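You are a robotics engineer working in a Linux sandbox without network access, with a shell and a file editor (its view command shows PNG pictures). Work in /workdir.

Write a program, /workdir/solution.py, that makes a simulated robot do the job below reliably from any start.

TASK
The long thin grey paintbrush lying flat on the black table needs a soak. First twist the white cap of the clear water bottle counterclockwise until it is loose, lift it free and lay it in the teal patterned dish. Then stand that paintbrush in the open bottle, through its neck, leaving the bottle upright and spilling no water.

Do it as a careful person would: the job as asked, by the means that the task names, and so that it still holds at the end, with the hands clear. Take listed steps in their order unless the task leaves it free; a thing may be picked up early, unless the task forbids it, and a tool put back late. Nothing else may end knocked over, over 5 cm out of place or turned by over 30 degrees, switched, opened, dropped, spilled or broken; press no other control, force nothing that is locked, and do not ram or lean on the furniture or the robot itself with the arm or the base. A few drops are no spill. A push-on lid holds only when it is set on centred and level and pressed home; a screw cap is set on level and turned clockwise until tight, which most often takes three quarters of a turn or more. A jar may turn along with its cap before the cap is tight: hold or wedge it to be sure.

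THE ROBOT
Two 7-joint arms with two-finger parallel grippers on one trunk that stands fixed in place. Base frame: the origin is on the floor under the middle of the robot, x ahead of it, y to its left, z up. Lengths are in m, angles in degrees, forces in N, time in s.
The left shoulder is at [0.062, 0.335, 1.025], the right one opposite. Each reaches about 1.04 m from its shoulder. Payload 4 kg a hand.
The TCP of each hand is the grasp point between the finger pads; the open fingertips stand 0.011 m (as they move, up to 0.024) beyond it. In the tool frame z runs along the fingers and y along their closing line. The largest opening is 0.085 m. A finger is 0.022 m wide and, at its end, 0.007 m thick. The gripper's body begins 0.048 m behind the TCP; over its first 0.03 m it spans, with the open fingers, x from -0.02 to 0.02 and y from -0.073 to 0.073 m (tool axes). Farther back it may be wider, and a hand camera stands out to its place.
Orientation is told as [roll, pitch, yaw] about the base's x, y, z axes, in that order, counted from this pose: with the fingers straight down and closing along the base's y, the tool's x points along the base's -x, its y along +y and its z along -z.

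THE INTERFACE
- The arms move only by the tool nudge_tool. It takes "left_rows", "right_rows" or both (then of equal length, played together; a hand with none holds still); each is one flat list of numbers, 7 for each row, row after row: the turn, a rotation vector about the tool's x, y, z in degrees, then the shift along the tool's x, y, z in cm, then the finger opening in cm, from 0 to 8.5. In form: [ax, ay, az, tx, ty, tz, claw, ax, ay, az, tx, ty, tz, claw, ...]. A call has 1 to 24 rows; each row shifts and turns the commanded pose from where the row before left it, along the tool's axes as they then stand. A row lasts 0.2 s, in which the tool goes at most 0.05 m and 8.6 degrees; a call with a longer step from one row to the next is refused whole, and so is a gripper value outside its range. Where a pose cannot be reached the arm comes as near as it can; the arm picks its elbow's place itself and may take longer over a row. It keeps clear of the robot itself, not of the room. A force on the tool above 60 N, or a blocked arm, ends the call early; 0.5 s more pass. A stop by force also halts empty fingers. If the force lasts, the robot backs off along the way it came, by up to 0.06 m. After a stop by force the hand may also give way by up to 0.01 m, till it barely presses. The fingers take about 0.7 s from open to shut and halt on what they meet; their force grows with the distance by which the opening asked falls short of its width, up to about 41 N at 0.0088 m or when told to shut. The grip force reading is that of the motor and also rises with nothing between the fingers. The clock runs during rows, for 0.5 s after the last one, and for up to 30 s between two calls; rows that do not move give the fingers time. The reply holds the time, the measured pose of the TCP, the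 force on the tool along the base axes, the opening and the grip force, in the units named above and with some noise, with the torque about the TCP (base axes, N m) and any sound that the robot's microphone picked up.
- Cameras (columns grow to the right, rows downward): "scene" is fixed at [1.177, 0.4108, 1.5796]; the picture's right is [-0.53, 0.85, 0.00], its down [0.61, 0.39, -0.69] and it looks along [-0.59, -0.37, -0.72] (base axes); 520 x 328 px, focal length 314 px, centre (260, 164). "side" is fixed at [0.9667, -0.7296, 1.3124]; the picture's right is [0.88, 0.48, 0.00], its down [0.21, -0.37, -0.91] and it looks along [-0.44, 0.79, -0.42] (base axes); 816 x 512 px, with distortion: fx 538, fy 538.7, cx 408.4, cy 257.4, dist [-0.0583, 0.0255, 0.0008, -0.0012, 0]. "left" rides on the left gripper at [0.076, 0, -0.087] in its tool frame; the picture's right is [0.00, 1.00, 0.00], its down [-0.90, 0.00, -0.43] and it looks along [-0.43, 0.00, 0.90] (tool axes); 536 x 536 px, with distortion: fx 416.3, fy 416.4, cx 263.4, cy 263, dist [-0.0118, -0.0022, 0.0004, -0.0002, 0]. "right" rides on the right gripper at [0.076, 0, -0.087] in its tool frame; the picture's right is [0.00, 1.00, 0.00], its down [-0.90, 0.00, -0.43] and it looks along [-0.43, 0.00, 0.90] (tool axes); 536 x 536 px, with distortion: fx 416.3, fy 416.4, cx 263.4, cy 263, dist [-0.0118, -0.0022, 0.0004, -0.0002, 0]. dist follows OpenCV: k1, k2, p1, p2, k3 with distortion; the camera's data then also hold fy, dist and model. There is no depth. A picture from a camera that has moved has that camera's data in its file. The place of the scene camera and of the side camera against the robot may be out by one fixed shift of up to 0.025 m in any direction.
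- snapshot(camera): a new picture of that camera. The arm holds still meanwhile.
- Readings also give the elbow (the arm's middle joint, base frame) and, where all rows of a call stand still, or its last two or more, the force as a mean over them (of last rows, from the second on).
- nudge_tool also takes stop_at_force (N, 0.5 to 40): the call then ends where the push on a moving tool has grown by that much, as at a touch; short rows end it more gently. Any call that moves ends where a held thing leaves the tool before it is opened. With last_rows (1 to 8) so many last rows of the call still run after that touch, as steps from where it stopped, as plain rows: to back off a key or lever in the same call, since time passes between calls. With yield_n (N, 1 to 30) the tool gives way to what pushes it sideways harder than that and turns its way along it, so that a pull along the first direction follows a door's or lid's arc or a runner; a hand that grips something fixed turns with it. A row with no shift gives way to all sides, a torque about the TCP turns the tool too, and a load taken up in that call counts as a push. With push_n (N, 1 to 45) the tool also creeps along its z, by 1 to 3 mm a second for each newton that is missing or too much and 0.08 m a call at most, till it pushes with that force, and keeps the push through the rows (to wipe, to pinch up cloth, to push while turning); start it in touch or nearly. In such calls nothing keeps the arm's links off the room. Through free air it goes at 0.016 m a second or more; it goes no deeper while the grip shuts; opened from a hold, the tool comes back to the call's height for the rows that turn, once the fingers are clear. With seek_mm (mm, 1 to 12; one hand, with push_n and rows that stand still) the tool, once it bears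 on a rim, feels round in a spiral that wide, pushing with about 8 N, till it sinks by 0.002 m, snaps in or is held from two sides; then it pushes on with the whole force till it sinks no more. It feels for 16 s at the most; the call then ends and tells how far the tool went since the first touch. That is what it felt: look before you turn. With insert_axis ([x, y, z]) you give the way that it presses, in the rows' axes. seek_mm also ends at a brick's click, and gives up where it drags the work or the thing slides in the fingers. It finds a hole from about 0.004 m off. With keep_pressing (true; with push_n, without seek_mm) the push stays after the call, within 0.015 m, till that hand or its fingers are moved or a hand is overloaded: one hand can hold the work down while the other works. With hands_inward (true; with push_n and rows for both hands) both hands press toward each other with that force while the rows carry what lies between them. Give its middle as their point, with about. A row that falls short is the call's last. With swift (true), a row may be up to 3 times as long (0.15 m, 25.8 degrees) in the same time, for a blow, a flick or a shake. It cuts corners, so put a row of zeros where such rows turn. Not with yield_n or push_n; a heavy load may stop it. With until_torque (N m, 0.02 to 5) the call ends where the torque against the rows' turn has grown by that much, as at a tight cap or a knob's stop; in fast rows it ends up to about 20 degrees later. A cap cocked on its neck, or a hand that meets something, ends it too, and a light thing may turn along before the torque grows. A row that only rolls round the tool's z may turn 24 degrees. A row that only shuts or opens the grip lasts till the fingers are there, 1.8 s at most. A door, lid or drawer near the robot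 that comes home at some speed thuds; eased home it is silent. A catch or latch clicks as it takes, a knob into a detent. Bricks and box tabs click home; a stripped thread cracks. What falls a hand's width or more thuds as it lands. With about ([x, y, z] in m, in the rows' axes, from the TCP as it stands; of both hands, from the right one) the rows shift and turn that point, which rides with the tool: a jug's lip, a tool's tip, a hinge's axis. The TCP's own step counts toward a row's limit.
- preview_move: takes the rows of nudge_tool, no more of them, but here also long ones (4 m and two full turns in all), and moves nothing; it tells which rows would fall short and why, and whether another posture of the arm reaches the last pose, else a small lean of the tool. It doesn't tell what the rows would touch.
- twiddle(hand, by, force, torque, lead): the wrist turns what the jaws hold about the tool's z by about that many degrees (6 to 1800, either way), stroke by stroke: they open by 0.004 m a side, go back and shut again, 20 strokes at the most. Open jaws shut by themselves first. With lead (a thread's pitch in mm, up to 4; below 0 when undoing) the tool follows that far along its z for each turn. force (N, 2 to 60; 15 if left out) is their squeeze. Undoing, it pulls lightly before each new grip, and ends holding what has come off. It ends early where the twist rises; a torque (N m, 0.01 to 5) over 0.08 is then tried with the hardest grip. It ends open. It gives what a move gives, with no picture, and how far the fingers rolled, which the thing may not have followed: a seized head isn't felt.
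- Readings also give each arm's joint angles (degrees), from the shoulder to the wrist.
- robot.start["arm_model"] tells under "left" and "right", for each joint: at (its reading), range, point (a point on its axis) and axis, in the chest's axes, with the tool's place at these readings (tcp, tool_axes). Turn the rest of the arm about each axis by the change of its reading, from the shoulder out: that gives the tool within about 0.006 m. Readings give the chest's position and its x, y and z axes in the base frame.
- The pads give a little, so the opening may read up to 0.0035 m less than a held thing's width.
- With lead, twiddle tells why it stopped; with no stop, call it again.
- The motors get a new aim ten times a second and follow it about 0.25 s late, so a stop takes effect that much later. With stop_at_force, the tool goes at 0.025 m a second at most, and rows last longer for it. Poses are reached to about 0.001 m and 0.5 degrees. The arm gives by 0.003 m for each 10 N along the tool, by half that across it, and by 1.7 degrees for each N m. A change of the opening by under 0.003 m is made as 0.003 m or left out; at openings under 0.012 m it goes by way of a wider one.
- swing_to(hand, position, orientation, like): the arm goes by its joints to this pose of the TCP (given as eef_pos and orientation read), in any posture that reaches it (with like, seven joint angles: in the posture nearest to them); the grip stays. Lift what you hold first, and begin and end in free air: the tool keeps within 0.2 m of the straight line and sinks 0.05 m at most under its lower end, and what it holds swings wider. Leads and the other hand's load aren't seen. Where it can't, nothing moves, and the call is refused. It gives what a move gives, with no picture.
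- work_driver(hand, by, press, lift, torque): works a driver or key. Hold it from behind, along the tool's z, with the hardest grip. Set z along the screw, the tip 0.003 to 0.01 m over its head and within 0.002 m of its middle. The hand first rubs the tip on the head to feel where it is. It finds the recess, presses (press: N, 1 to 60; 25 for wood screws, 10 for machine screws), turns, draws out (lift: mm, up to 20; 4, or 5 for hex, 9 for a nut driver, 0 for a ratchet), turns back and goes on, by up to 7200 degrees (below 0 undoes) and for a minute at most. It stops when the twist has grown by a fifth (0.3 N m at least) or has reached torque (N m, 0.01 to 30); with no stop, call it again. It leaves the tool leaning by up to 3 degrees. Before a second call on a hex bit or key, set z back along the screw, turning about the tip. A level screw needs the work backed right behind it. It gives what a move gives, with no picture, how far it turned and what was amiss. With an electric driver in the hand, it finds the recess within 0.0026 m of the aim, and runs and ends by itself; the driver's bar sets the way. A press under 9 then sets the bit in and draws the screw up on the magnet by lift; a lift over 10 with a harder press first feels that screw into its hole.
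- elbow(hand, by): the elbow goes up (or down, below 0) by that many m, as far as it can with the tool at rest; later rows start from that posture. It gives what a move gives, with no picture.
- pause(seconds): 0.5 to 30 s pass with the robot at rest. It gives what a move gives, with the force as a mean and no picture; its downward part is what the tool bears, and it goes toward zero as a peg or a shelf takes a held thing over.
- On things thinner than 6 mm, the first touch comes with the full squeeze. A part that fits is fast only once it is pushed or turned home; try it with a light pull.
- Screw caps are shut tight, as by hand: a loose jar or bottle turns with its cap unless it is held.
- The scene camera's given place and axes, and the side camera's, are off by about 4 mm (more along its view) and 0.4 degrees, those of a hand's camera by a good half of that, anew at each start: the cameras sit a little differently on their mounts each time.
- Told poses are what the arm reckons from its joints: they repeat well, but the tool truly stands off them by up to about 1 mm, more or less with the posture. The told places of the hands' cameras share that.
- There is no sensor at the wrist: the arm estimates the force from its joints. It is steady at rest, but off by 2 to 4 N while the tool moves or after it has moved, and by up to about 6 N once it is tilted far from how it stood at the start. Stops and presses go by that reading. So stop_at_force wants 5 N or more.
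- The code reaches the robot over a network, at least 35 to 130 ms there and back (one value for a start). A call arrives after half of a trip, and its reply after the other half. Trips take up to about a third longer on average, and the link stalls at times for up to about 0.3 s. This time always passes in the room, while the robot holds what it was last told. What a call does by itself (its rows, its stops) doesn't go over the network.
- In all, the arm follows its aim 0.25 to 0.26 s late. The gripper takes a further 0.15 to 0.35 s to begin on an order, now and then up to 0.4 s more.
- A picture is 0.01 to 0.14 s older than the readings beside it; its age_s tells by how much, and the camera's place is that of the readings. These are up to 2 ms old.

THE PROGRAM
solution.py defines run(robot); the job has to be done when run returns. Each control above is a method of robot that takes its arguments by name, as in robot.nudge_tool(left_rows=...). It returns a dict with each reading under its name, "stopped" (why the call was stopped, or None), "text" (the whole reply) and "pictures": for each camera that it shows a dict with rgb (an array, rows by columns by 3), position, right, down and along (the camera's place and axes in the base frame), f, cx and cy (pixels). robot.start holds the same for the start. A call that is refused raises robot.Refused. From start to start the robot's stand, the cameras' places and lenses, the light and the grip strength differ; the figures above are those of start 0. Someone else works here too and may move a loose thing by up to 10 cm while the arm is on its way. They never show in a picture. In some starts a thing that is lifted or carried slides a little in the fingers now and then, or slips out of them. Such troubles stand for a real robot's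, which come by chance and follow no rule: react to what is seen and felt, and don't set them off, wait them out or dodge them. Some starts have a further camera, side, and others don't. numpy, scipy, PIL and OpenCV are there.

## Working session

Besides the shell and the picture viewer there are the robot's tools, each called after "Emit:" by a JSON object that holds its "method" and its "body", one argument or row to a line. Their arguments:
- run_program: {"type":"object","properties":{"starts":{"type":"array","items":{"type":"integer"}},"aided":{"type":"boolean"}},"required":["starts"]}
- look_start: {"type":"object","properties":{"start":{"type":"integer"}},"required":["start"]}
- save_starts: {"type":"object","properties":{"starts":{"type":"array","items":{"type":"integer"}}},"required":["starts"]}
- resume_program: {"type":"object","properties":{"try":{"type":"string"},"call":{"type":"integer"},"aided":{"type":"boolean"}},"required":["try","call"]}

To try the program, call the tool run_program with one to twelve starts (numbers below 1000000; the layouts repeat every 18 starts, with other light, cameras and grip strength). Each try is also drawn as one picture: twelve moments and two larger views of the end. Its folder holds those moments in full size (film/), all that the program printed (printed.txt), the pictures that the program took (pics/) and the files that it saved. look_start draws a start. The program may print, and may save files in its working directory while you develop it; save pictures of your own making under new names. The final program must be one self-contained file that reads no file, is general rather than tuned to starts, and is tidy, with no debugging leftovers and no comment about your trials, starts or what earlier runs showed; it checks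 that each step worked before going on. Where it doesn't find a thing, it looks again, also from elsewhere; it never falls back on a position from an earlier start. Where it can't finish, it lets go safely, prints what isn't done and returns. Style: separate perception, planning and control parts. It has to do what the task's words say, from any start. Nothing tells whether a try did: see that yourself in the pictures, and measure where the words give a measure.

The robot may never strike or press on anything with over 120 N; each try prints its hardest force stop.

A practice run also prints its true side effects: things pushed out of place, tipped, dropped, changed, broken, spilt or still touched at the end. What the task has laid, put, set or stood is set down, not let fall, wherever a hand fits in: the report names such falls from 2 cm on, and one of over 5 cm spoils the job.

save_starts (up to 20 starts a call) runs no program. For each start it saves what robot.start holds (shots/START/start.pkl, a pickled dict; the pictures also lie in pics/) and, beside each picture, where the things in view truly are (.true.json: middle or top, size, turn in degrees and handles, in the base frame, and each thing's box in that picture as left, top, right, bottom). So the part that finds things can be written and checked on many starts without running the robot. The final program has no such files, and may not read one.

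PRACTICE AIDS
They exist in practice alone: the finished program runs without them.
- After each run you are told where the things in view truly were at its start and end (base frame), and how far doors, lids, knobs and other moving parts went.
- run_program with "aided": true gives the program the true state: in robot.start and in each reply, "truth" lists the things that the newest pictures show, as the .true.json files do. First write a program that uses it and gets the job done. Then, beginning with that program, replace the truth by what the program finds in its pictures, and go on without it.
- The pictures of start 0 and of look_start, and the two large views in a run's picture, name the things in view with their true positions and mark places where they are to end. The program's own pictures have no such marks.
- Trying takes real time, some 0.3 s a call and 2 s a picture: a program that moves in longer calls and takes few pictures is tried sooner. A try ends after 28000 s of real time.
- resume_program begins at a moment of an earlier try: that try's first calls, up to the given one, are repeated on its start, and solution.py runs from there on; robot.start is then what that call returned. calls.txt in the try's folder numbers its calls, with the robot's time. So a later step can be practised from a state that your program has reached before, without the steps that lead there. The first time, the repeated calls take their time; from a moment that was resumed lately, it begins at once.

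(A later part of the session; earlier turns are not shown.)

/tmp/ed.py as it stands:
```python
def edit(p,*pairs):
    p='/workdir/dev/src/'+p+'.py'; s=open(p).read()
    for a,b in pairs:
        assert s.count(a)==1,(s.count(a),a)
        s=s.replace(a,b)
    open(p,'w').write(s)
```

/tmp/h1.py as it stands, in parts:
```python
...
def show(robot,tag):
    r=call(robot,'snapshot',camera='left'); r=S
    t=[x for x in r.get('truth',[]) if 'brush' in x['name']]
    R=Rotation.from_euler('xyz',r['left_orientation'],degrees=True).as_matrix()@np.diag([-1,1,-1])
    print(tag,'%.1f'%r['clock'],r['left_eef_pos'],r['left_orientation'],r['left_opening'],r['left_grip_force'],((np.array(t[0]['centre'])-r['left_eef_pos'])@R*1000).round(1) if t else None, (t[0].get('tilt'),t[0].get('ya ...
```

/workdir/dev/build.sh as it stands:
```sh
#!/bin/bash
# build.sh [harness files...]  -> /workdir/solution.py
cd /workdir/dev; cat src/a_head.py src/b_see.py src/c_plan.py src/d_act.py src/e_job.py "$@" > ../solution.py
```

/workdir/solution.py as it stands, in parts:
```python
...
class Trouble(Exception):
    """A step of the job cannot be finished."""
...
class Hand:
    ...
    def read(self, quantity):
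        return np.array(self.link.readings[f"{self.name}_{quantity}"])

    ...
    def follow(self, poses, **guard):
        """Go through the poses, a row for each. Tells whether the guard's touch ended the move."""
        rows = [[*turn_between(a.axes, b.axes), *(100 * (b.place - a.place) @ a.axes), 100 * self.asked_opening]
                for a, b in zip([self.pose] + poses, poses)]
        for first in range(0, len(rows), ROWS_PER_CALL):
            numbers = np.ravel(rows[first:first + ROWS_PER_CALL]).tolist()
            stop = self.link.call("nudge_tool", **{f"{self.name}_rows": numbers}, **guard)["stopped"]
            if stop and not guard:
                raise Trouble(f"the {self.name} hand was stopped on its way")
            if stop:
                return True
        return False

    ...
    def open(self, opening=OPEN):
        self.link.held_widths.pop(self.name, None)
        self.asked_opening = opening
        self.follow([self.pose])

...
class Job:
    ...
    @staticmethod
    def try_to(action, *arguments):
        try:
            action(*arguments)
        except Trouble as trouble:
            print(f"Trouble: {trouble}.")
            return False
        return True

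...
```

View /workdir/runs/034_start2005/film.png

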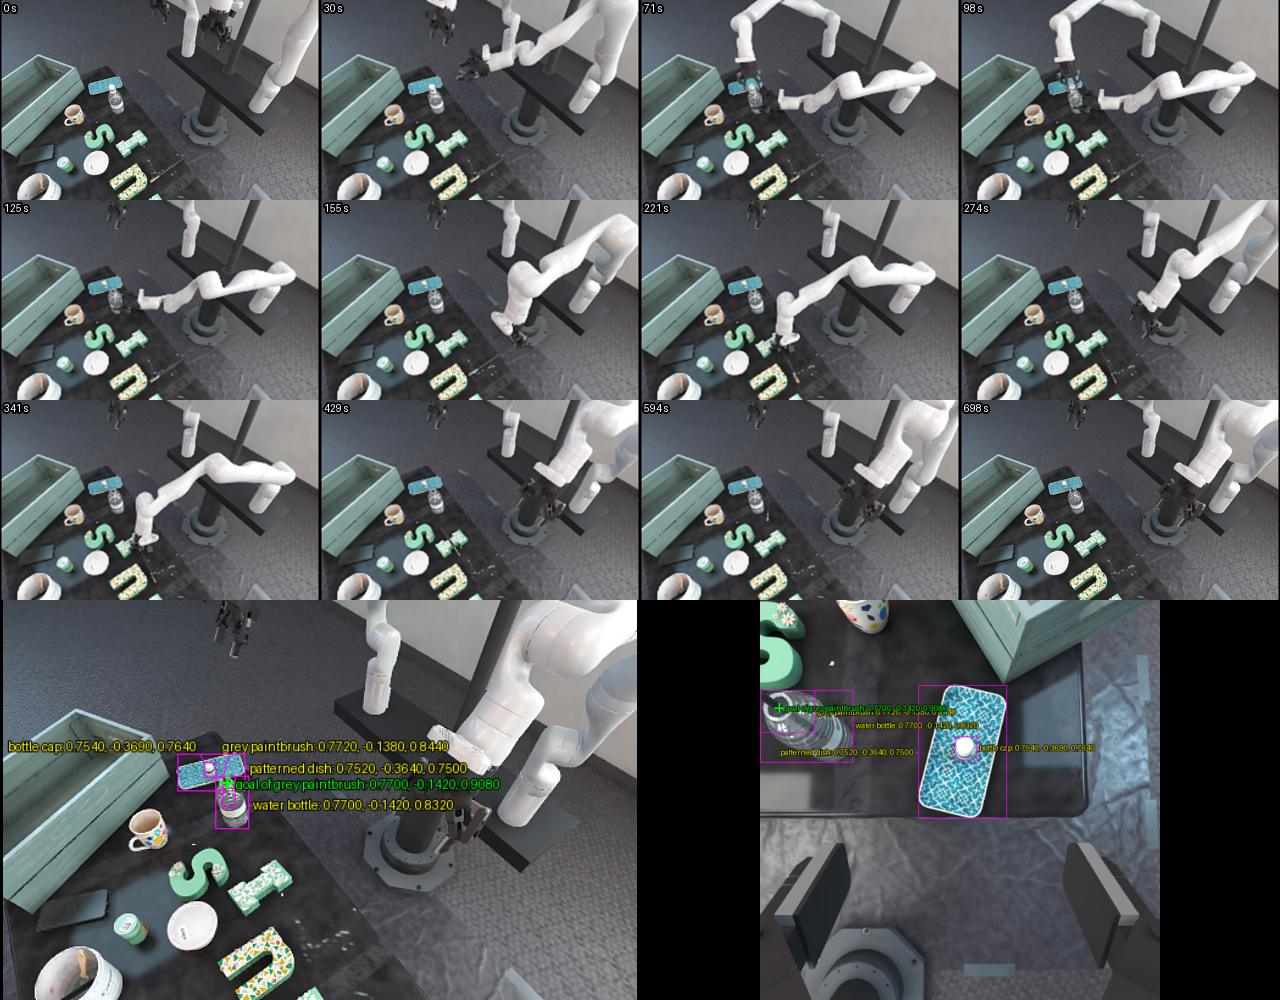

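```bash
cd /workdir/dev; cat > /tmp/e.py <<'EOF'
exec(open('/tmp/ed.py').read())
edit('e_job',
 ('''    def try_to(action, *arguments):
        try:
            action(*arguments)
        except Trouble as trouble:
''','''    def try_to(action, *arguments):
        """Tells whether the action came to its end. A measurement that makes no sense counts as trouble, too."""
        try:
            action(*arguments)
        except (Trouble, ValueError) as trouble:
'''))
edit('d_act',
 ('''                raise Trouble(f"the {self.name} hand was stopped on its way")''','''                raise Trouble(f"the {self.name} hand's move ended early ({stop})")'''))
EOF
python3 /tmp/e.py; ./build.sh; cd ..; awk 'length>120' solution.py; python3 -c "import ast;ast.parse(open('solution.py').read())"; grep -n -i -E 'open\(.*[\"'"'"']|pickle|truth|start [0-9]|trial|debug|TODO' solution.py; grep -n '#' solution.py | grep -v -- '-----'; grep -n 'print(' solution.py; md5sum solution.py
```

```text
15:# Shapes and geometry
18:CAP_RADIUS = 0.0141                 # of its flat top
20:CAPPED_HEIGHT = 0.213               # the bottle with its cap on
24:RING_HEIGHT = 0.170                 # the pale ring round the neck
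30:TUFT = 0.010                        # from the brush's tip to the middle of its bristles
33:CAMERA_PLACE = np.array([0.076, 0.0, -0.087])       # in the tool frame
36:PAD_FACE = (0.0052, -0.0300, 0.0045)                # a pad's pale edge, hand open: thickness, first and last z
39:SHOULDER = np.array([0.062, 0.335, 1.025])          # the left one
47:# The bristles' middle, and the way from there up the handle.
49:# In the tool frame: the point at which the brush is gripped, and the way and the length from there to its tip.
51:# A way to take the brush. It is turned upright over the spot, and the fingers then point along the heading.
132:# Perception
286:    white = cv2.morphologyEx(white, cv2.MORPH_CLOSE, disc(15))      # across the dark band round the cap
518:# Planning
521:Pace = namedtuple("Pace", "step turn")              # the most that one row goes
525:TRAVEL_HEIGHT = CAPPED_HEIGHT + 0.035               # of the TCP over the table, clear of all that stands there
526:CARRY_HEIGHT = 0.060                                # of the brush over the table, clear of the flat things there
527:HOVER = 0.048                                       # over a grip of the brush: the fingertips still clear those things
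528:CAP_GRIP_DEPTH = 0.012                              # of the TCP under the cap's top
809:    well_in = np.array([foot[0] + 0.03, *middle[1:]])       # farther from the table's front edge than the bottle
835:# Control
967:# The job
981:        self.foot = None                # the middle of the bottle's bottom
983:        self.first_brush = None         # how the brush lay when it was first seen
985:        self.failed_grips = []          # places on the brush that the fingers could not get round
986:        self.put_backs = {}             # for a hand that carries something: how to set that down again
995:    # Getting about
1054:    # Finding things
1131:    # The cap
1254:    # The brush
1050:            print(f"Trouble: {trouble}.")
1421:            print("Not done: " + "; ".join(words for _, words in steps[number:]) + ".")
1423:    print("Done: the cap lies in the dish and the brush stands in the bottle.")
79c9d7499c9be136af6c45e332239093  solution.py
```

Emit:
{"method": "run_program", "body": {
  "starts": [3101,3102,3103,3104,3105,3106,3107,3108,3109,3110,3111,3112]
}}

```text
start 3101: the program ran to its end; ended at 275 s after 149 calls; force stops 0; side effects: none; picture: runs/035_start3101/film.png
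truly, at the start (base frame, m): water bottle middle [0.72, -0.14, 0.832], turned -90.0 degrees; grey paintbrush middle [0.69, 0.32, 0.746], turned 0.0 degrees
truly, at the end (base frame, m): water bottle middle [0.722, -0.14, 0.832], turned -91.0 degrees; grey paintbrush middle [0.721, -0.139, 0.844], turned -62.0 degrees; bottle cap middle [0.706, -0.358, 0.764], turned -109.0 degrees; patterned dish middle [0.702, -0.364, 0.75], turned 166.0 degrees
Trouble: what the left hand held has slipped out.
Done: the cap lies in the dish and the brush stands in the bottle.

start 3102: the program ran to its end; ended at 652 s after 316 calls; force stops 0; side effects: none; picture: runs/035_start3102/film.png
truly, at the start (base frame, m): water bottle middle [0.77, -0.09, 0.832], turned -90.0 degrees; grey paintbrush middle [0.74, 0.37, 0.746], turned 0.0 degrees
truly, at the end (base frame, m): water bottle middle [0.77, -0.091, 0.832], turned -90.0 degrees; grey paintbrush middle [0.768, -0.093, 0.844], turned 40.0 degrees; bottle cap middle [0.741, -0.321, 0.764], turned -127.0 degrees; patterned dish middle [0.752, -0.314, 0.75], turned 166.0 degrees
truly, parts that move: phone cover turns from 0 (shut) to 175 (open) degrees: -0 at the start, -0 to -0 on the way, -0 at the end
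Trouble: what the left hand held has slipped out.
Trouble: what the left hand held has slipped out.
Trouble: what the left hand held has slipped out.
Trouble: what the left hand held has slipped out.
Trouble: what the left hand held has slipped out.
Done: the cap lies in the dish and the brush stands in the bottle.

start 3103: the program ran to its end; ended at 220 s after 113 calls; force stops 0; side effects: none; picture: runs/035_start3103/film.png
truly, at the start (base frame, m): water bottle middle [0.77, -0.14, 0.832], turned -90.0 degrees; grey paintbrush middle [0.74, 0.32, 0.746], turned 0.0 degrees
truly, at the end (base frame, m): water bottle middle [0.77, -0.141, 0.832], turned -90.0 degrees; grey paintbrush middle [0.772, -0.14, 0.844], turned -10.0 degrees; bottle cap middle [0.754, -0.363, 0.764], turned -109.0 degrees; patterned dish middle [0.752, -0.364, 0.75], turned 166.0 degrees
Done: the cap lies in the dish and the brush stands in the bottle.

start 3104: the program ran to its end; ended at 285 s after 155 calls; force stops 0; side effects: none; picture: runs/035_start3104/film.png
truly, at the start (base frame, m): water bottle middle [0.72, -0.14, 0.832], turned -90.0 degrees; grey paintbrush middle [0.69, 0.32, 0.746], turned 0.0 degrees
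truly, at the end (base frame, m): water bottle middle [0.72, -0.141, 0.832], turned -91.0 degrees; grey paintbrush middle [0.719, -0.138, 0.844], turned -56.0 degrees; bottle cap middle [0.699, -0.362, 0.764], turned -113.0 degrees; patterned dish middle [0.702, -0.364, 0.75], turned 166.0 degrees
Trouble: the left hand has not got the brush.
Trouble: what the left hand held has slipped out.
Done: the cap lies in the dish and the brush stands in the bottle.

start 3105: the program ran to its end; ended at 282 s after 149 calls; force stops 0; side effects: none; picture: runs/035_start3105/film.png
truly, at the start (base frame, m): water bottle middle [0.77, -0.09, 0.832], turned -90.0 degrees; grey paintbrush middle [0.74, 0.37, 0.746], turned 0.0 degrees; bottle cap middle [0.77, -0.092, 0.934], turned -90.0 degrees
truly, at the end (base frame, m): water bottle middle [0.771, -0.09, 0.832], turned -89.0 degrees; grey paintbrush middle [0.772, -0.093, 0.844], turned 132.0 degrees; bottle cap middle [0.746, -0.319, 0.764], turned -123.0 degrees; patterned dish middle [0.752, -0.314, 0.75], turned 166.0 degrees
Trouble: what the left hand held has slipped out.
Done: the cap lies in the dish and the brush stands in the bottle.

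start 3106: the program ran to its end; ended at 231 s after 114 calls; force stops 0; side effects: none; picture: runs/035_start3106/film.png
truly, at the start (base frame, m): water bottle middle [0.77, -0.14, 0.832], turned -90.0 degrees; grey paintbrush middle [0.74, 0.32, 0.746], turned 0.0 degrees; bottle cap middle [0.77, -0.142, 0.934], turned -90.0 degrees
truly, at the end (base frame, m): water bottle middle [0.77, -0.141, 0.832], turned -90.0 degrees; grey paintbrush middle [0.772, -0.142, 0.844], turned 121.0 degrees; bottle cap middle [0.753, -0.36, 0.764], turned -109.0 degrees; patterned dish middle [0.752, -0.364, 0.75], turned 166.0 degrees
Done: the cap lies in the dish and the brush stands in the bottle.

start 3107: the program ran to its end; ended at 294 s after 149 calls; force stops 0; side effects: none; picture: runs/035_start3107/film.png
truly, at the start (base frame, m): water bottle middle [0.72, -0.14, 0.832], turned -90.0 degrees; grey paintbrush middle [0.69, 0.32, 0.746], turned 0.0 degrees
truly, at the end (base frame, m): water bottle middle [0.721, -0.142, 0.832], turned -92.0 degrees; grey paintbrush middle [0.721, -0.142, 0.844], turned 100.0 degrees; bottle cap middle [0.699, -0.363, 0.764], turned -124.0 degrees; patterned dish middle [0.702, -0.364, 0.75], turned 166.0 degrees
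Trouble: what the left hand held has slipped out.
Done: the cap lies in the dish and the brush stands in the bottle.

start 3108: the program ran to its end; ended at 437 s after 228 calls; force stops 0; side effects: none; picture: runs/035_start3108/film.png
truly, at the start (base frame, m): water bottle middle [0.77, -0.09, 0.832], turned -90.0 degrees; grey paintbrush middle [0.74, 0.37, 0.746], turned 0.0 degrees
truly, at the end (base frame, m): water bottle middle [0.771, -0.09, 0.832], turned -89.0 degrees; grey paintbrush middle [0.768, -0.088, 0.844], turned -56.0 degrees; bottle cap middle [0.749, -0.319, 0.764], turned -112.0 degrees; patterned dish middle [0.752, -0.314, 0.75], turned 166.0 degrees
Trouble: what the left hand held has slipped out.
Trouble: what the left hand held has slipped out.
Trouble: what the left hand held has slipped out.
Done: the cap lies in the dish and the brush stands in the bottle.

start 3109: the program ran to its end; ended at 1118 s after 631 calls; force stops 0; side effects: none; picture: runs/035_start3109/film.png
truly, at the start (base frame, m): water bottle middle [0.77, -0.14, 0.832], turned -90.0 degrees; grey paintbrush middle [0.74, 0.32, 0.746], turned 0.0 degrees
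truly, at the end (base frame, m): water bottle middle [0.769, -0.143, 0.832], turned -91.0 degrees; grey paintbrush middle [0.714, -0.109, 0.746], turned 41.0 degrees; bottle cap middle [0.75, -0.364, 0.764], turned -113.0 degrees; patterned dish middle [0.752, -0.364, 0.75], turned 166.0 degrees
truly, parts that move: phone cover turns from 0 (shut) to 175 (open) degrees: -0 at the start, -0 to -0 on the way, -0 at the end
Trouble: what the left hand held has slipped out.
Trouble: the right hand has not got the brush.
Trouble: the brush is not to be found.
Trouble: the brush is not to be found.
Trouble: the brush is not to be found.
Trouble: the brush is not to be found.
Trouble: the brush is not to be found.
Trouble: the brush is not to be found.
Trouble: the brush is not to be found.
Trouble: what the left hand held has slipped out.
Trouble: what the left hand held has slipped out.
Trouble: what the left hand held has slipped out.
Not done: stand the brush in the bottle.

start 3110: the program ran to its end; ended at 273 s after 134 calls; force stops 0; side effects: none; picture: runs/035_start3110/film.png
truly, at the start (base frame, m): water bottle middle [0.72, -0.14, 0.832], turned -90.0 degrees; grey paintbrush middle [0.69, 0.32, 0.746], turned 0.0 degrees; bottle cap middle [0.72, -0.142, 0.934], turned -90.0 degrees
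truly, at the end (base frame, m): water bottle middle [0.721, -0.141, 0.832], turned -91.0 degrees; grey paintbrush middle [0.721, -0.143, 0.844], turned 120.0 degrees; bottle cap middle [0.703, -0.361, 0.764], turned -118.0 degrees; patterned dish middle [0.702, -0.364, 0.75], turned 166.0 degrees
Done: the cap lies in the dish and the brush stands in the bottle.

start 3111: the program ran to its end; ended at 231 s after 113 calls; force stops 0; side effects: none; picture: runs/035_start3111/film.png
truly, at the start (base frame, m): water bottle middle [0.77, -0.14, 0.832], turned -90.0 degrees; grey paintbrush middle [0.74, 0.32, 0.746], turned 0.0 degrees; bottle cap middle [0.77, -0.142, 0.934], turned -90.0 degrees
truly, at the end (base frame, m): water bottle middle [0.769, -0.142, 0.832], turned -91.0 degrees; grey paintbrush middle [0.772, -0.144, 0.844], turned 120.0 degrees; bottle cap middle [0.752, -0.366, 0.764], turned -111.0 degrees; patterned dish middle [0.752, -0.364, 0.75], turned 166.0 degrees
Done: the cap lies in the dish and the brush stands in the bottle.

start 3112: the program ran to its end; ended at 260 s after 137 calls; force stops 0; side effects: none; picture: runs/035_start3112/film.png
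truly, at the start (base frame, m): water bottle middle [0.72, -0.14, 0.832], turned -90.0 degrees; grey paintbrush middle [0.69, 0.32, 0.746], turned 0.0 degrees
truly, at the end (base frame, m): water bottle middle [0.721, -0.14, 0.832], turned -91.0 degrees; grey paintbrush middle [0.723, -0.142, 0.844], turned -51.0 degrees; bottle cap middle [0.701, -0.361, 0.764], turned -111.0 degrees; patterned dish middle [0.702, -0.364, 0.75], turned 166.0 degrees
Trouble: what the left hand held has slipped out.
Done: the cap lies in the dish and the brush stands in the bottle.
```

```bash
cd /workdir/runs; for r in 008 013 020 032 033 034 035; do echo -n "$r: "; for d in ${r}_*; do echo -n "${d#*start}:$(grep -c -E 'slip' $d/printed.txt) "; done; echo; done; cd 035_start3109; ls; ls pics | wc -l; sed -n '1,5p;125,175p' calls.txt | cut -c1-160
```

```text
008: 1:0 10:1 11:0 12:2 2:1 3:0 4:1 5:0 6:0 7:0 8:0 9:1 
013: 13:0 14:0 15:0 16:0 17:0 18:0 19:0 20:0 21:0 22:3 23:0 24:0 
020: 1000:0 1001:0 1002:0 1003:0 1004:0 1005:0 
032: 103:0 110:0 111:0 117:0 48:0 51:0 73:0 82:0 86:0 89:0 95:0 99:0 
033: 111:0 22:0 48:2 82:0 
034: 2001:0 2002:2 2003:4 2004:0 2005:5 2006:1 2007:0 2008:0 2009:0 2010:0 2011:0 2012:0 
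035: 3101:1 3102:5 3103:0 3104:1 3105:1 3106:0 3107:1 3108:3 3109:4 3110:0 3111:0 3112:1 
calls.txt
film
film.png
pics
printed.txt
solution.py
382
1 0.1 s snapshot
2 8.2 s swing_to
3 8.3 s snapshot
4 8.6 s snapshot
5 17.1 s swing_to
125 226.1 s snapshot
126 228.2 s nudge_tool
127 231.3 s nudge_tool
128 231.4 s snapshot
129 234.5 s nudge_tool
130 234.7 s snapshot
131 235.9 s nudge_tool
132 236.0 s snapshot
133 240.0 s nudge_tool
134 242.9 s nudge_tool
135 244.8 s nudge_tool
136 247.8 s nudge_tool
137 247.9 s snapshot
138 252.2 s nudge_tool
139 253.2 s nudge_tool
140 254.4 s nudge_tool
141 255.9 s nudge_tool
142 257.7 s nudge_tool
143 260.9 s nudge_tool
144 262.7 s nudge_tool
145 265.7 s nudge_tool
146 266.5 s nudge_tool
147 269.9 s nudge_tool
148 270.0 s snapshot
149 271.2 s nudge_tool
150 271.3 s snapshot
151 274.5 s nudge_tool
152 274.6 s snapshot
153 276.7 s nudge_tool
154 279.2 s nudge_tool
155 279.3 s snapshot
156 282.8 s nudge_tool
157 284.4 s nudge_tool
158 284.5 s snapshot
159 287.5 s nudge_tool
160 290.7 s nudge_tool
161 290.8 s snapshot
162 294.9 s nudge_tool
163 298.1 s nudge_tool
164 298.2 s snapshot
165 302.1 s nudge_tool
166 303.3 s nudge_tool
167 303.4 s snapshot
168 305.8 s nudge_tool
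169 307.1 s nudge_tool
170 307.2 s snapshot
171 309.4 s nudge_tool
172 310.9 s nudge_tool
173 311.0 s snapshot
174 313.1 s nudge_tool
175 314.6 s nudge_tool
```

View /workdir/runs/035_start3109/film.png

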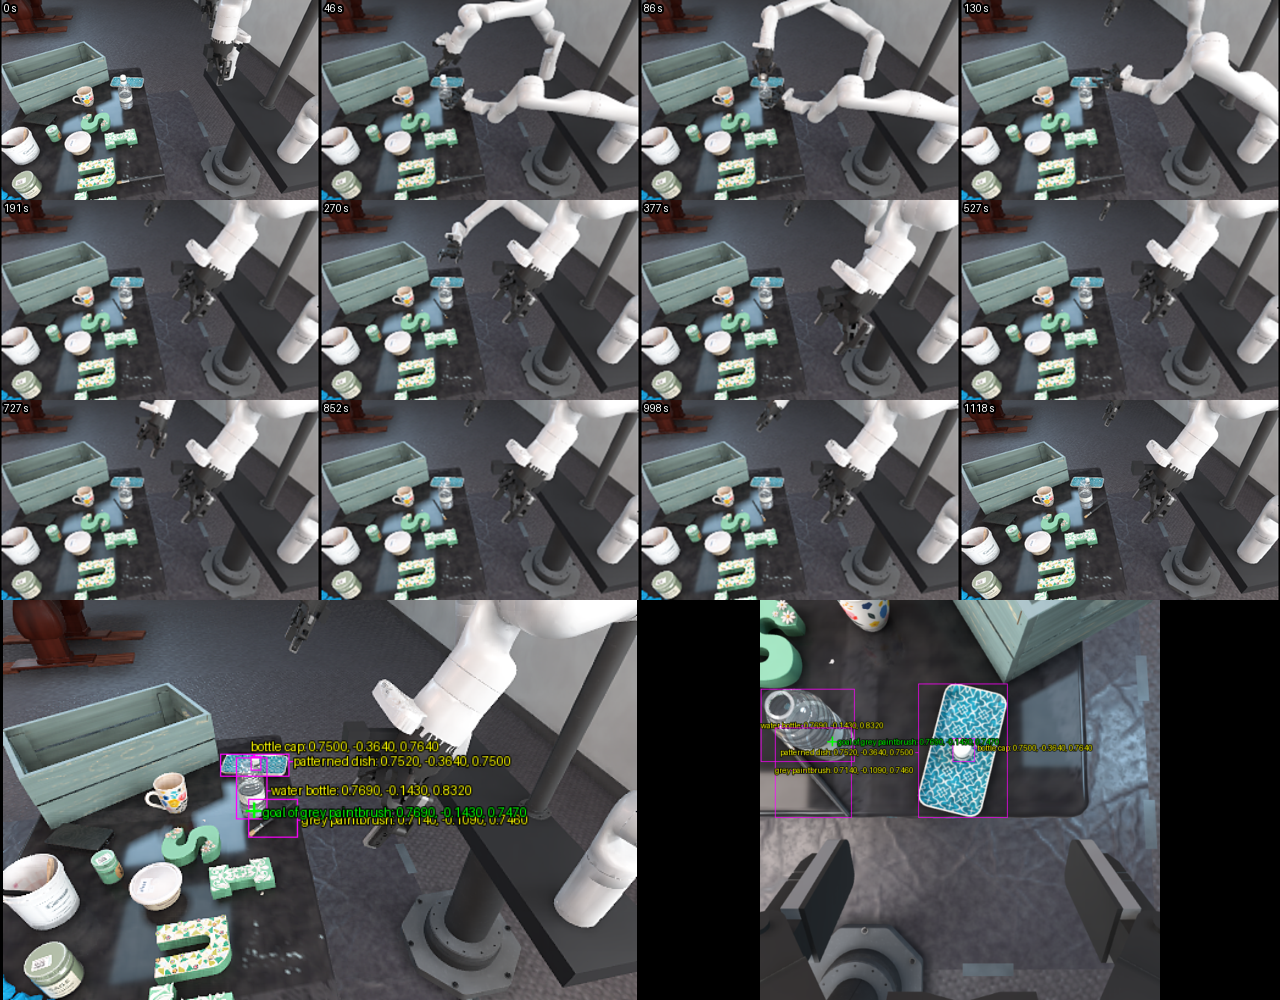

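```bash
cd /workdir/runs; diff <(sed '/development recorder/,$d' 032_start48/solution.py) 035_start3109/solution.py | cut -c1-170 | head -150; for r in 032_start48 033_start48 034_start2002 034_start2006 032_start89 013_start22; do echo $r; grep -m1 -A4 -B1 'lift_brush nudge' $r/log.txt | cut -c1-260; done
```

```text
46d45
< Brush = namedtuple("Brush", "tuft along")           # the bristles' middle, and the way from there up the handle
48,49c47,52
< Hold = namedtuple("Hold", "point hang length")      # in the tool frame: the brush's gripped point, way and length to the tip
< Grasp = namedtuple("Grasp", "arm pose hold heading spot")   # the brush is turned upright over the spot
---
> # The bristles' middle, and the way from there up the handle.
> Brush = namedtuple("Brush", "tuft along")
> # In the tool frame: the point at which the brush is gripped, and the way and the length from there to its tip.
> Hold = namedtuple("Hold", "point hang length")
> # A way to take the brush. It is turned upright over the spot, and the fingers then point along the heading.
> Grasp = namedtuple("Grasp", "arm pose hold heading spot")
135c138
<     def __init__(self, picture, pose, opening, mount_error=np.zeros(3), laden=False):
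---
>     def __init__(self, picture, pose, opening, mount_error, laden):
150,153c153,157
<         top, low = rgb.max(axis=2), rgb.min(axis=2)
<         grey = rgb[(top - low < 0.3 * top) & (top > 25) & (top < 240)]
<         cast = np.median(grey / grey[:, 1:2], axis=0) if len(grey) > 1000 else np.ones(3)
<         balanced = np.where(rgb.min(axis=2, keepdims=True) > 235, rgb, rgb / cast)
---
>         """The colours without their cast. One that is at the sensor's limit is taken to be as strong as any other."""
>         top = rgb.max(axis=2)
>         plain = rgb[(top > 25) & (top < 240)] + 1
>         balanced = rgb / (np.median(plain / plain[:, 1:2], axis=0) if len(plain) > 1000 else 1)
>         balanced = np.minimum(np.where(rgb > 245, balanced.max(axis=2, keepdims=True), balanced), 255)
459,460c463,465
<     along = unit(np.cross(*(np.cross(ray, brush.along) for ray, brush in zip(rays, brushes))))
<     return Brush(tuft, along * np.sign(along @ brushes[0].along)) if miss < 0.003 else None
---
>     along = np.cross(*(unit(np.cross(ray, brush.along)) for ray, brush in zip(rays, brushes)))
>     sure = miss < 0.003 and norm(along) > np.sin(np.radians(6))
>     return Brush(tuft, unit(along) * np.sign(along @ brushes[0].along)) if sure else None
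509a515,516
> 
> 
669,671c676,678
<     balls = np.array([(0, 0, -0.1, 0.045), (0, 0, -0.15, 0.05), (0, 0, -0.2, 0.055), (0.076, 0, -0.095, 0.032)]
<                      + [(0, side * y, z, radius) for side in (-1, 1) for y, z, radius in
<                         ((half + 0.001, 0.012, 0.013), (half + 0.008, -0.02, 0.019), (half / 2 + 0.028, -0.055, 0.024))])
---
>     body = [(0, 0, -0.1, 0.045), (0, 0, -0.15, 0.05), (0, 0, -0.2, 0.055), (0.076, 0, -0.095, 0.032)]
>     finger = [(half + 0.001, 0.012, 0.013), (half + 0.008, -0.02, 0.019), (half / 2 + 0.028, -0.055, 0.024)]
>     balls = np.array(body + [(0, side * y, z, radius) for side in (-1, 1) for y, z, radius in finger])
800c807
<     """A grasp of the handle's end from which an arm can go on to stand the brush in the bottle; None if none will do."""
---
>     """A grasp of the handle's end from which an arm can go on to stand the brush in the bottle, or None."""
825a833
> 
885c893,894
<         self.mount_error = measure_mount_error(views + [self.look()])
---
>         views.append(self.look())
>         self.mount_error = measure_mount_error(views)
907c916
<                 raise Trouble(f"the {self.name} hand was stopped on its way")
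---
>                 raise Trouble(f"the {self.name} hand's move ended early ({stop})")
1031a1041
>         for hand in (self.right, self.left):
1035a1046
>         """Tells whether the action came to its end. A measurement that makes no sense counts as trouble, too."""
1038c1049
<         except Trouble as trouble:
---
>         except (Trouble, ValueError) as trouble:
1113a1125,1126
>             if brush is not None and angle_between(level(brush.along), rough.along) > 30:
>                 brush = self.measure_brush(hand, Brush(brush.tuft, unit(level(brush.along))))
1121c1134
<         """With the right camera over the bottle: take the cap's exact place, and make sure it has not gone elsewhere."""
---
>         """With the right camera over the bottle: take the cap's exact place, and make sure it has not been moved."""
1253c1266
<         """Feel down to the table and shut the fingers on the handle. A leaning hand gets lower once it is nearly shut."""
---
>         """Feel down to the table and shut the fingers on the handle. A leaning hand gets lower when nearly shut."""
1298c1311,1312
<         """Take the brush by the end of its handle, after a last look at it from close by. Gives hand and grasp."""
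---
>         """Take the brush by the end of its handle, once a close look or a second measurement confirms its place.
>         Gives hand and grasp."""
1309c1323
<                 if overrun is not None or (unconfirmed is not None and norm(end - unconfirmed) < 0.008):
---
>                 if overrun is not None or (unconfirmed is not None and norm(end - unconfirmed) < 0.02):
1410,1411d1423
< 
< 
032_start48
130 240 pick_up_brush>grip_brush nudge l 1 [0.6571, 0.399, 0.7647] 0.0088 F [1.6, -0.7, -0.9] T [0.05, 0.26, -0.11] q [-12  56 -10  73  11  51  -1] Lz 0.7647 
131 246 lift_brush nudge l 24 [0.7413, 0.4108, 0.9251] 0.0088 F [2.6, -0.9, -0.1] T [-0.29, 0.01, -0.31] q [-42  58 -29  68 -40  55 -30] Lz 0.9251 
132 251 lift_brush nudge l 24 [0.773, 0.17, 1.0616] 0.0085 F [4.5, -1.1, -0.6] T [-0.21, -0.27, -0.43] q [-36  62 -52  84 -79  38 -40] Lz 1.0616 
133 254 lift_brush nudge l 13 [0.7586, -0.0765, 1.1365] 0.0085 F [5.1, -1.5, -0.3] T [-0.35, -0.08, -0.49] q [ -11   55  -54   82 -120   22  -12] Lz 1.1365 
134 255 insert_brush>aim_brush>carry_brush nudge l 1 [0.7586, -0.0759, 1.1373] 0.0085 F [4.3, 0.1, -1.3] T [-0.39, -0.13, -0.57] q [ -11   56  -55   81 -118   21  -14] Lz 1.1373 
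135 258 insert_brush>aim_brush>sight_brush>look_from>travel nudge r 8 [0.6735, -0.1338, 0.9856] 0.0853 F [-3.6, 2.8, -5.3] T [0.71, -0.97, -0.64] q [-19  51 -45 126   4 -62  33] Lz 1.1373 
033_start48
98 177 pick_up_brush>grip_brush nudge l 1 [0.6522, 0.3679, 0.7645] 0.0088 F [2.6, -0.5, 2.6] T [-0.01, 0.55, -0.1] q [-13  55 -17  75  18  50  -9] Lz 0.7645 
99 182 lift_brush nudge l 24 [0.7393, 0.3782, 0.9242] 0.0088 F [4.5, -1.7, -0.6] T [-0.04, 0.34, -0.22] q [-45  60 -40  72 -31  47 -35] Lz 0.9242 
100 188 lift_brush nudge l 24 [0.7718, 0.1423, 1.0642] 0.0088 F [3.5, -0.5, -0.5] T [-0.38, -0.14, -0.35] q [-38  68 -64  84 -70  27 -42] Lz 1.0642 
101 190 lift_brush nudge l 12 [0.7626, 0.0138, 1.1304] 0.0 F [4.6, 1.1, -0.6] T [-0.22, -0.09, -0.63] q [-27  68 -78  84 -90   8 -22] Lz 1.1304 stopped in row 8 (left hand): the held thing left the tool; the commanded pose is now the 
## Trouble: what the left hand held has slipped out.
102 190 let_go nudge r 1 [0.6118, -0.3551, 1.1564] 0.0853 F [-1.3, 2.2, -3.1] T [-0.06, -0.5, -0.2] q [-14  12 -13  80   2  58   1] Lz 1.13 
034_start2002
86 153 pick_up_brush>grip_brush nudge l 1 [0.6527, 0.3217, 0.7648] 0.009 F [-0.4, -0.5, 1.5] T [0.09, 0.02, -0.13] q [ -7  55 -14  75  15  50 -10] Lz 0.7648 
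87 159 lift_brush nudge l 24 [0.7397, 0.3298, 0.9242] 0.009 F [-1.6, -3.2, -1.8] T [-0.02, -0.14, 0.2] q [-41  58 -38  75 -35  45 -33] Lz 0.9242 
88 161 lift_brush nudge l 24 [0.7852, 0.3344, 0.9861] 0.0 F [-1.9, -2.1, 0.0] T [-0.06, 0.01, 0.36] q [-44  72 -44  65 -55  58 -55] Lz 0.9861 stopped in row 11 (left hand): the held thing left the tool; the commanded pose is now the
## Trouble: what the left hand held has slipped out.
89 162 let_go nudge r 1 [0.6111, -0.3545, 1.1533] 0.085 F [-0.3, 0.9, -1.1] T [-0.31, -0.12, -0.09] q [-18  12 -19  81   4  57   0] Lz 0.9858 
90 164 let_go nudge l 1 [0.7853, 0.3347, 0.9859] 0.055 F [-3.5, -2.4, -0.7] T [-0.05, -0.01, 0.61] q [-44  72 -44  65 -55  58 -55] Lz 0.9859 
034_start2006
87 151 pick_up_brush>grip_brush nudge l 1 [0.6002, 0.3217, 0.7646] 0.0088 F [0.0, 0.7, 1.8] T [-0.28, 0.2, -0.01] q [-10  50 -18  88  20  43 -16] Lz 0.7646 
88 158 lift_brush nudge l 24 [0.6895, 0.3324, 0.9226] 0.0088 F [1.3, 2.1, -0.6] T [-0.48, 0.04, -0.31] q [-48  58 -45  84 -30  42 -33] Lz 0.9226 
89 160 lift_brush nudge l 24 [0.7246, 0.3381, 0.9788] 0.0 F [1.7, 1.6, -0.1] T [-0.43, -0.07, -0.42] q [-51  68 -49  76 -46  52 -48] Lz 0.9788 stopped in row 8 (left hand): the held thing left the tool; the commanded pose is now the 
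## Trouble: what the left hand held has slipped out.
90 160 let_go nudge r 1 [0.6129, -0.3557, 1.1548] 0.0852 F [1.4, 0.3, 1.3] T [-0.19, 0.42, -0.08] q [-25  14 -28  80   8  58  -3] Lz 0.9787 
91 162 let_go nudge l 1 [0.7246, 0.3381, 0.9787] 0.0553 F [1.0, 1.5, 0.4] T [-0.39, -0.01, -0.29] q [-51  68 -49  76 -46  52 -48] Lz 0.9787 
032_start89
86 162 pick_up_brush>grip_brush nudge l 1 [0.6015, 0.3221, 0.7646] 0.0088 F [-1.6, -1.6, 0.5] T [0.15, -0.36, -0.05] q [-10  51 -19  88  21  44 -17] Lz 0.7646 
87 167 lift_brush nudge l 24 [0.692, 0.3323, 0.927] 0.0088 F [-3.5, 2.3, -1.6] T [-0.47, -0.41, -0.16] q [-48  58 -46  83 -29  42 -34] Lz 0.927 
88 173 lift_brush nudge l 24 [0.726, 0.0981, 1.0645] 0.0084 F [-5.9, 2.5, -1.9] T [-0.39, -0.23, 0.37] q [-38  71 -71  91 -70  21 -37] Lz 1.0645 
89 176 lift_brush nudge l 12 [0.7125, -0.1233, 1.1356] 0.0084 F [-6.1, 2.1, -1.6] T [-0.36, -0.29, 0.45] q [ -12   86 -105   84  -54  -22  -37] Lz 1.1356 
90 177 insert_brush>aim_brush>carry_brush nudge l 1 [0.7118, -0.1243, 1.1382] 0.0084 F [-4.7, 1.4, -2.2] T [-0.47, -0.27, 0.29] q [ -12   86 -105   84  -54  -22  -37] Lz 1.1382 
91 180 insert_brush>aim_brush>sight_brush>look_from>travel nudge r 8 [0.6246, -0.1797, 0.9859] 0.0852 F [1.1, 1.1, 0.7] T [-0.12, -0.01, -0.08] q [-25  51 -47 136   5 -71  34] Lz 1.1379 
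013_start22
89 156 pick_up_brush>grip_brush nudge l 1 [0.6524, 0.3219, 0.7641] 0.0088 F [-0.5, -0.8, 0.6] T [0.13, -0.3, 0.14] q [-16  61 -36  72  37  59 -24] Lz 0.7641 
90 158 lift_brush nudge l 24 [0.6569, 0.3238, 0.8183] 0.0 F [-0.2, -0.7, -1.3] T [0.06, -0.17, -0.02] q [-20  55 -38  73  31  59 -26] Lz 0.8183 stopped in row 6 (left hand): the held thing left the tool; the commanded pose is now the 
## Trouble: what the left hand held has slipped out.
91 159 let_go nudge r 1 [0.5127, -0.3529, 1.1564] 0.0851 F [-1.5, -1.2, -0.3] T [0.26, -0.26, 0.07] q [-24  -2 -18  95  -4  56   7] Lz 0.8182 
92 160 let_go nudge l 1 [0.6569, 0.3238, 0.8183] 0.0553 F [-0.5, -0.1, -1.1] T [-0.01, -0.14, -0.03] q [-20  55 -38  73  31  59 -26] Lz 0.8183 
93 162 let_go>withdraw nudge l 9 [0.6482, 0.3362, 0.9873] 0.0553 F [-0.9, -0.9, 0.3] T [0.22, -0.3, 0.15] q [-21  45 -42  60  25  80 -21] Lz 0.9873 
```

```bash
cd /workdir/runs/035_start3109; ls pics | grep png | sed -n '1,200p' | tr '\n' ' '; cat pics/$(ls pics | grep json | sed -n 40p)
```

```text
000_left.png 000_right.png 000_scene.png 000_side.png 001_left.png 004_left.png 005_right.png 008_right.png 010_right.png 012_right.png 015_right.png 017_right.png 019_right.png 024_right.png 027_right.png 029_right.png 031_right.png 073_right.png 075_right.png 083_right.png 093_right.png 097_left.png 099_left.png 102_left.png 106_left.png 120_right.png 122_right.png 124_right.png 128_left.png 131_right.png 135_left.png 138_right.png 142_left.png 145_right.png 148_left.png 152_right.png 155_left.png 157_left.png 159_left.png 165_right.png 178_right.png 180_right.png 182_right.png 185_left.png 189_right.png 192_left.png 195_right.png 199_left.png 202_right.png 205_left.png 208_right.png 212_left.png 215_right.png 217_right.png 219_right.png 226_right.png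 228_right.png 230_right.png 233_left.png 237_right.png 240_left.png 243_right.png 247_left.png 250_right.png 253_left.png 256_right.png 259_left.png 263_right.png 265_right.png 267_right.png 273_right.png 275_right.png 278_right.png 281_left.png 284_right.png 287_left.png 290_right.png 294_left.png 297_right.png 300_left.png 303_right.png 306_left.png 310_right.png 312_right.png 314_right.png 320_right.png 322_right.png 324_right.png 328_left.png 331_right.png 334_left.png 337_right.png 340_left.png 344_right.png 347_left.png 350_right.png 353_left.png 356_right.png 358_right.png 360_right.png 367_right.png 369_right.png 371_right.png 374_left.png 377_right.png 380_left.png 384_right.png 387_left.png 390_right.png 393_left.png 396_right.png 399_left.png 402_right.png 405_right.png 407_right.png 413_right.png 415_right.png 417_right.png 420_left.png 423_right.png 427_left.png 430_right.png 433_left.png 436_right.png 439_left.png 442_right.png 445_left.png 448_right.png 451_right.png 453_right.png 459_right.png 461_right.png 463_right.png 466_left.png 469_right.png 472_left.png 476_right.png 479_left.png 482_right.png 485_left.png 488_right.png 491_left.png 494_right.png 496_right.png 498_right.png 505_right.png 507_right.png 509_right.png 512_left.png 515_right.png 518_left.png 521_right.png 524_left.png 527_right.png 531_left.png 534_right.png 537_left.png 539_left.png 541_left.png 556_right.png 558_right.png 560_right.png 563_left.png 566_right.png 569_left.png 572_right.png 575_left.png 578_right.png 582_left.png 585_right.png 588_left.png 590_left.png 592_left.png 610_right.png 612_right.png 614_right.png 617_left.png 620_right.png 623_left.png 626_right.png 629_left.png 632_right.png 635_left.png 639_right.png 642_left.png 644_left.png 646_left.png 665_left.png 667_left.png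 669_left.png 674_left.png {"position": [0.8341, -0.298, 0.8912], "right": [-0.9134, -0.3178, -0.2545], "down": [-0.4022, 0.8004, 0.4445], "along": [0.0624, 0.5083, -0.8589], "f": 416.3, "cx": 263.4, "cy": 263.0, "fy": 416.4, "dist": [-0.0118, -0.0022, 0.0004, -0.0002, 0], "model": "radial", "age_s": 0.03}
```

```bash
cd /workdir/runs/035_start3109/pics; cat > /tmp/m3.py <<'EOF'
import sys,cv2,numpy as np
ims=[]
for a in sys.argv[2:]:
    im=cv2.imread(a+'.png'); cv2.putText(im,a,(5,25),0,0.7,(0,255,255),2); ims.append(im)
c=int(sys.argv[1])
while len(ims)%c: ims.append(np.zeros_like(ims[0]))
cv2.imwrite('/tmp/show.png',np.vstack([np.hstack(ims[i:i+c]) for i in range(0,len(ims),c)]))
EOF
python3 /tmp/m3.py 4 159_left 165_right 185_left 189_right 192_left 195_right 205_left 208_right 212_left 215_right 217_right 219_right
```

```text
(no output)
```

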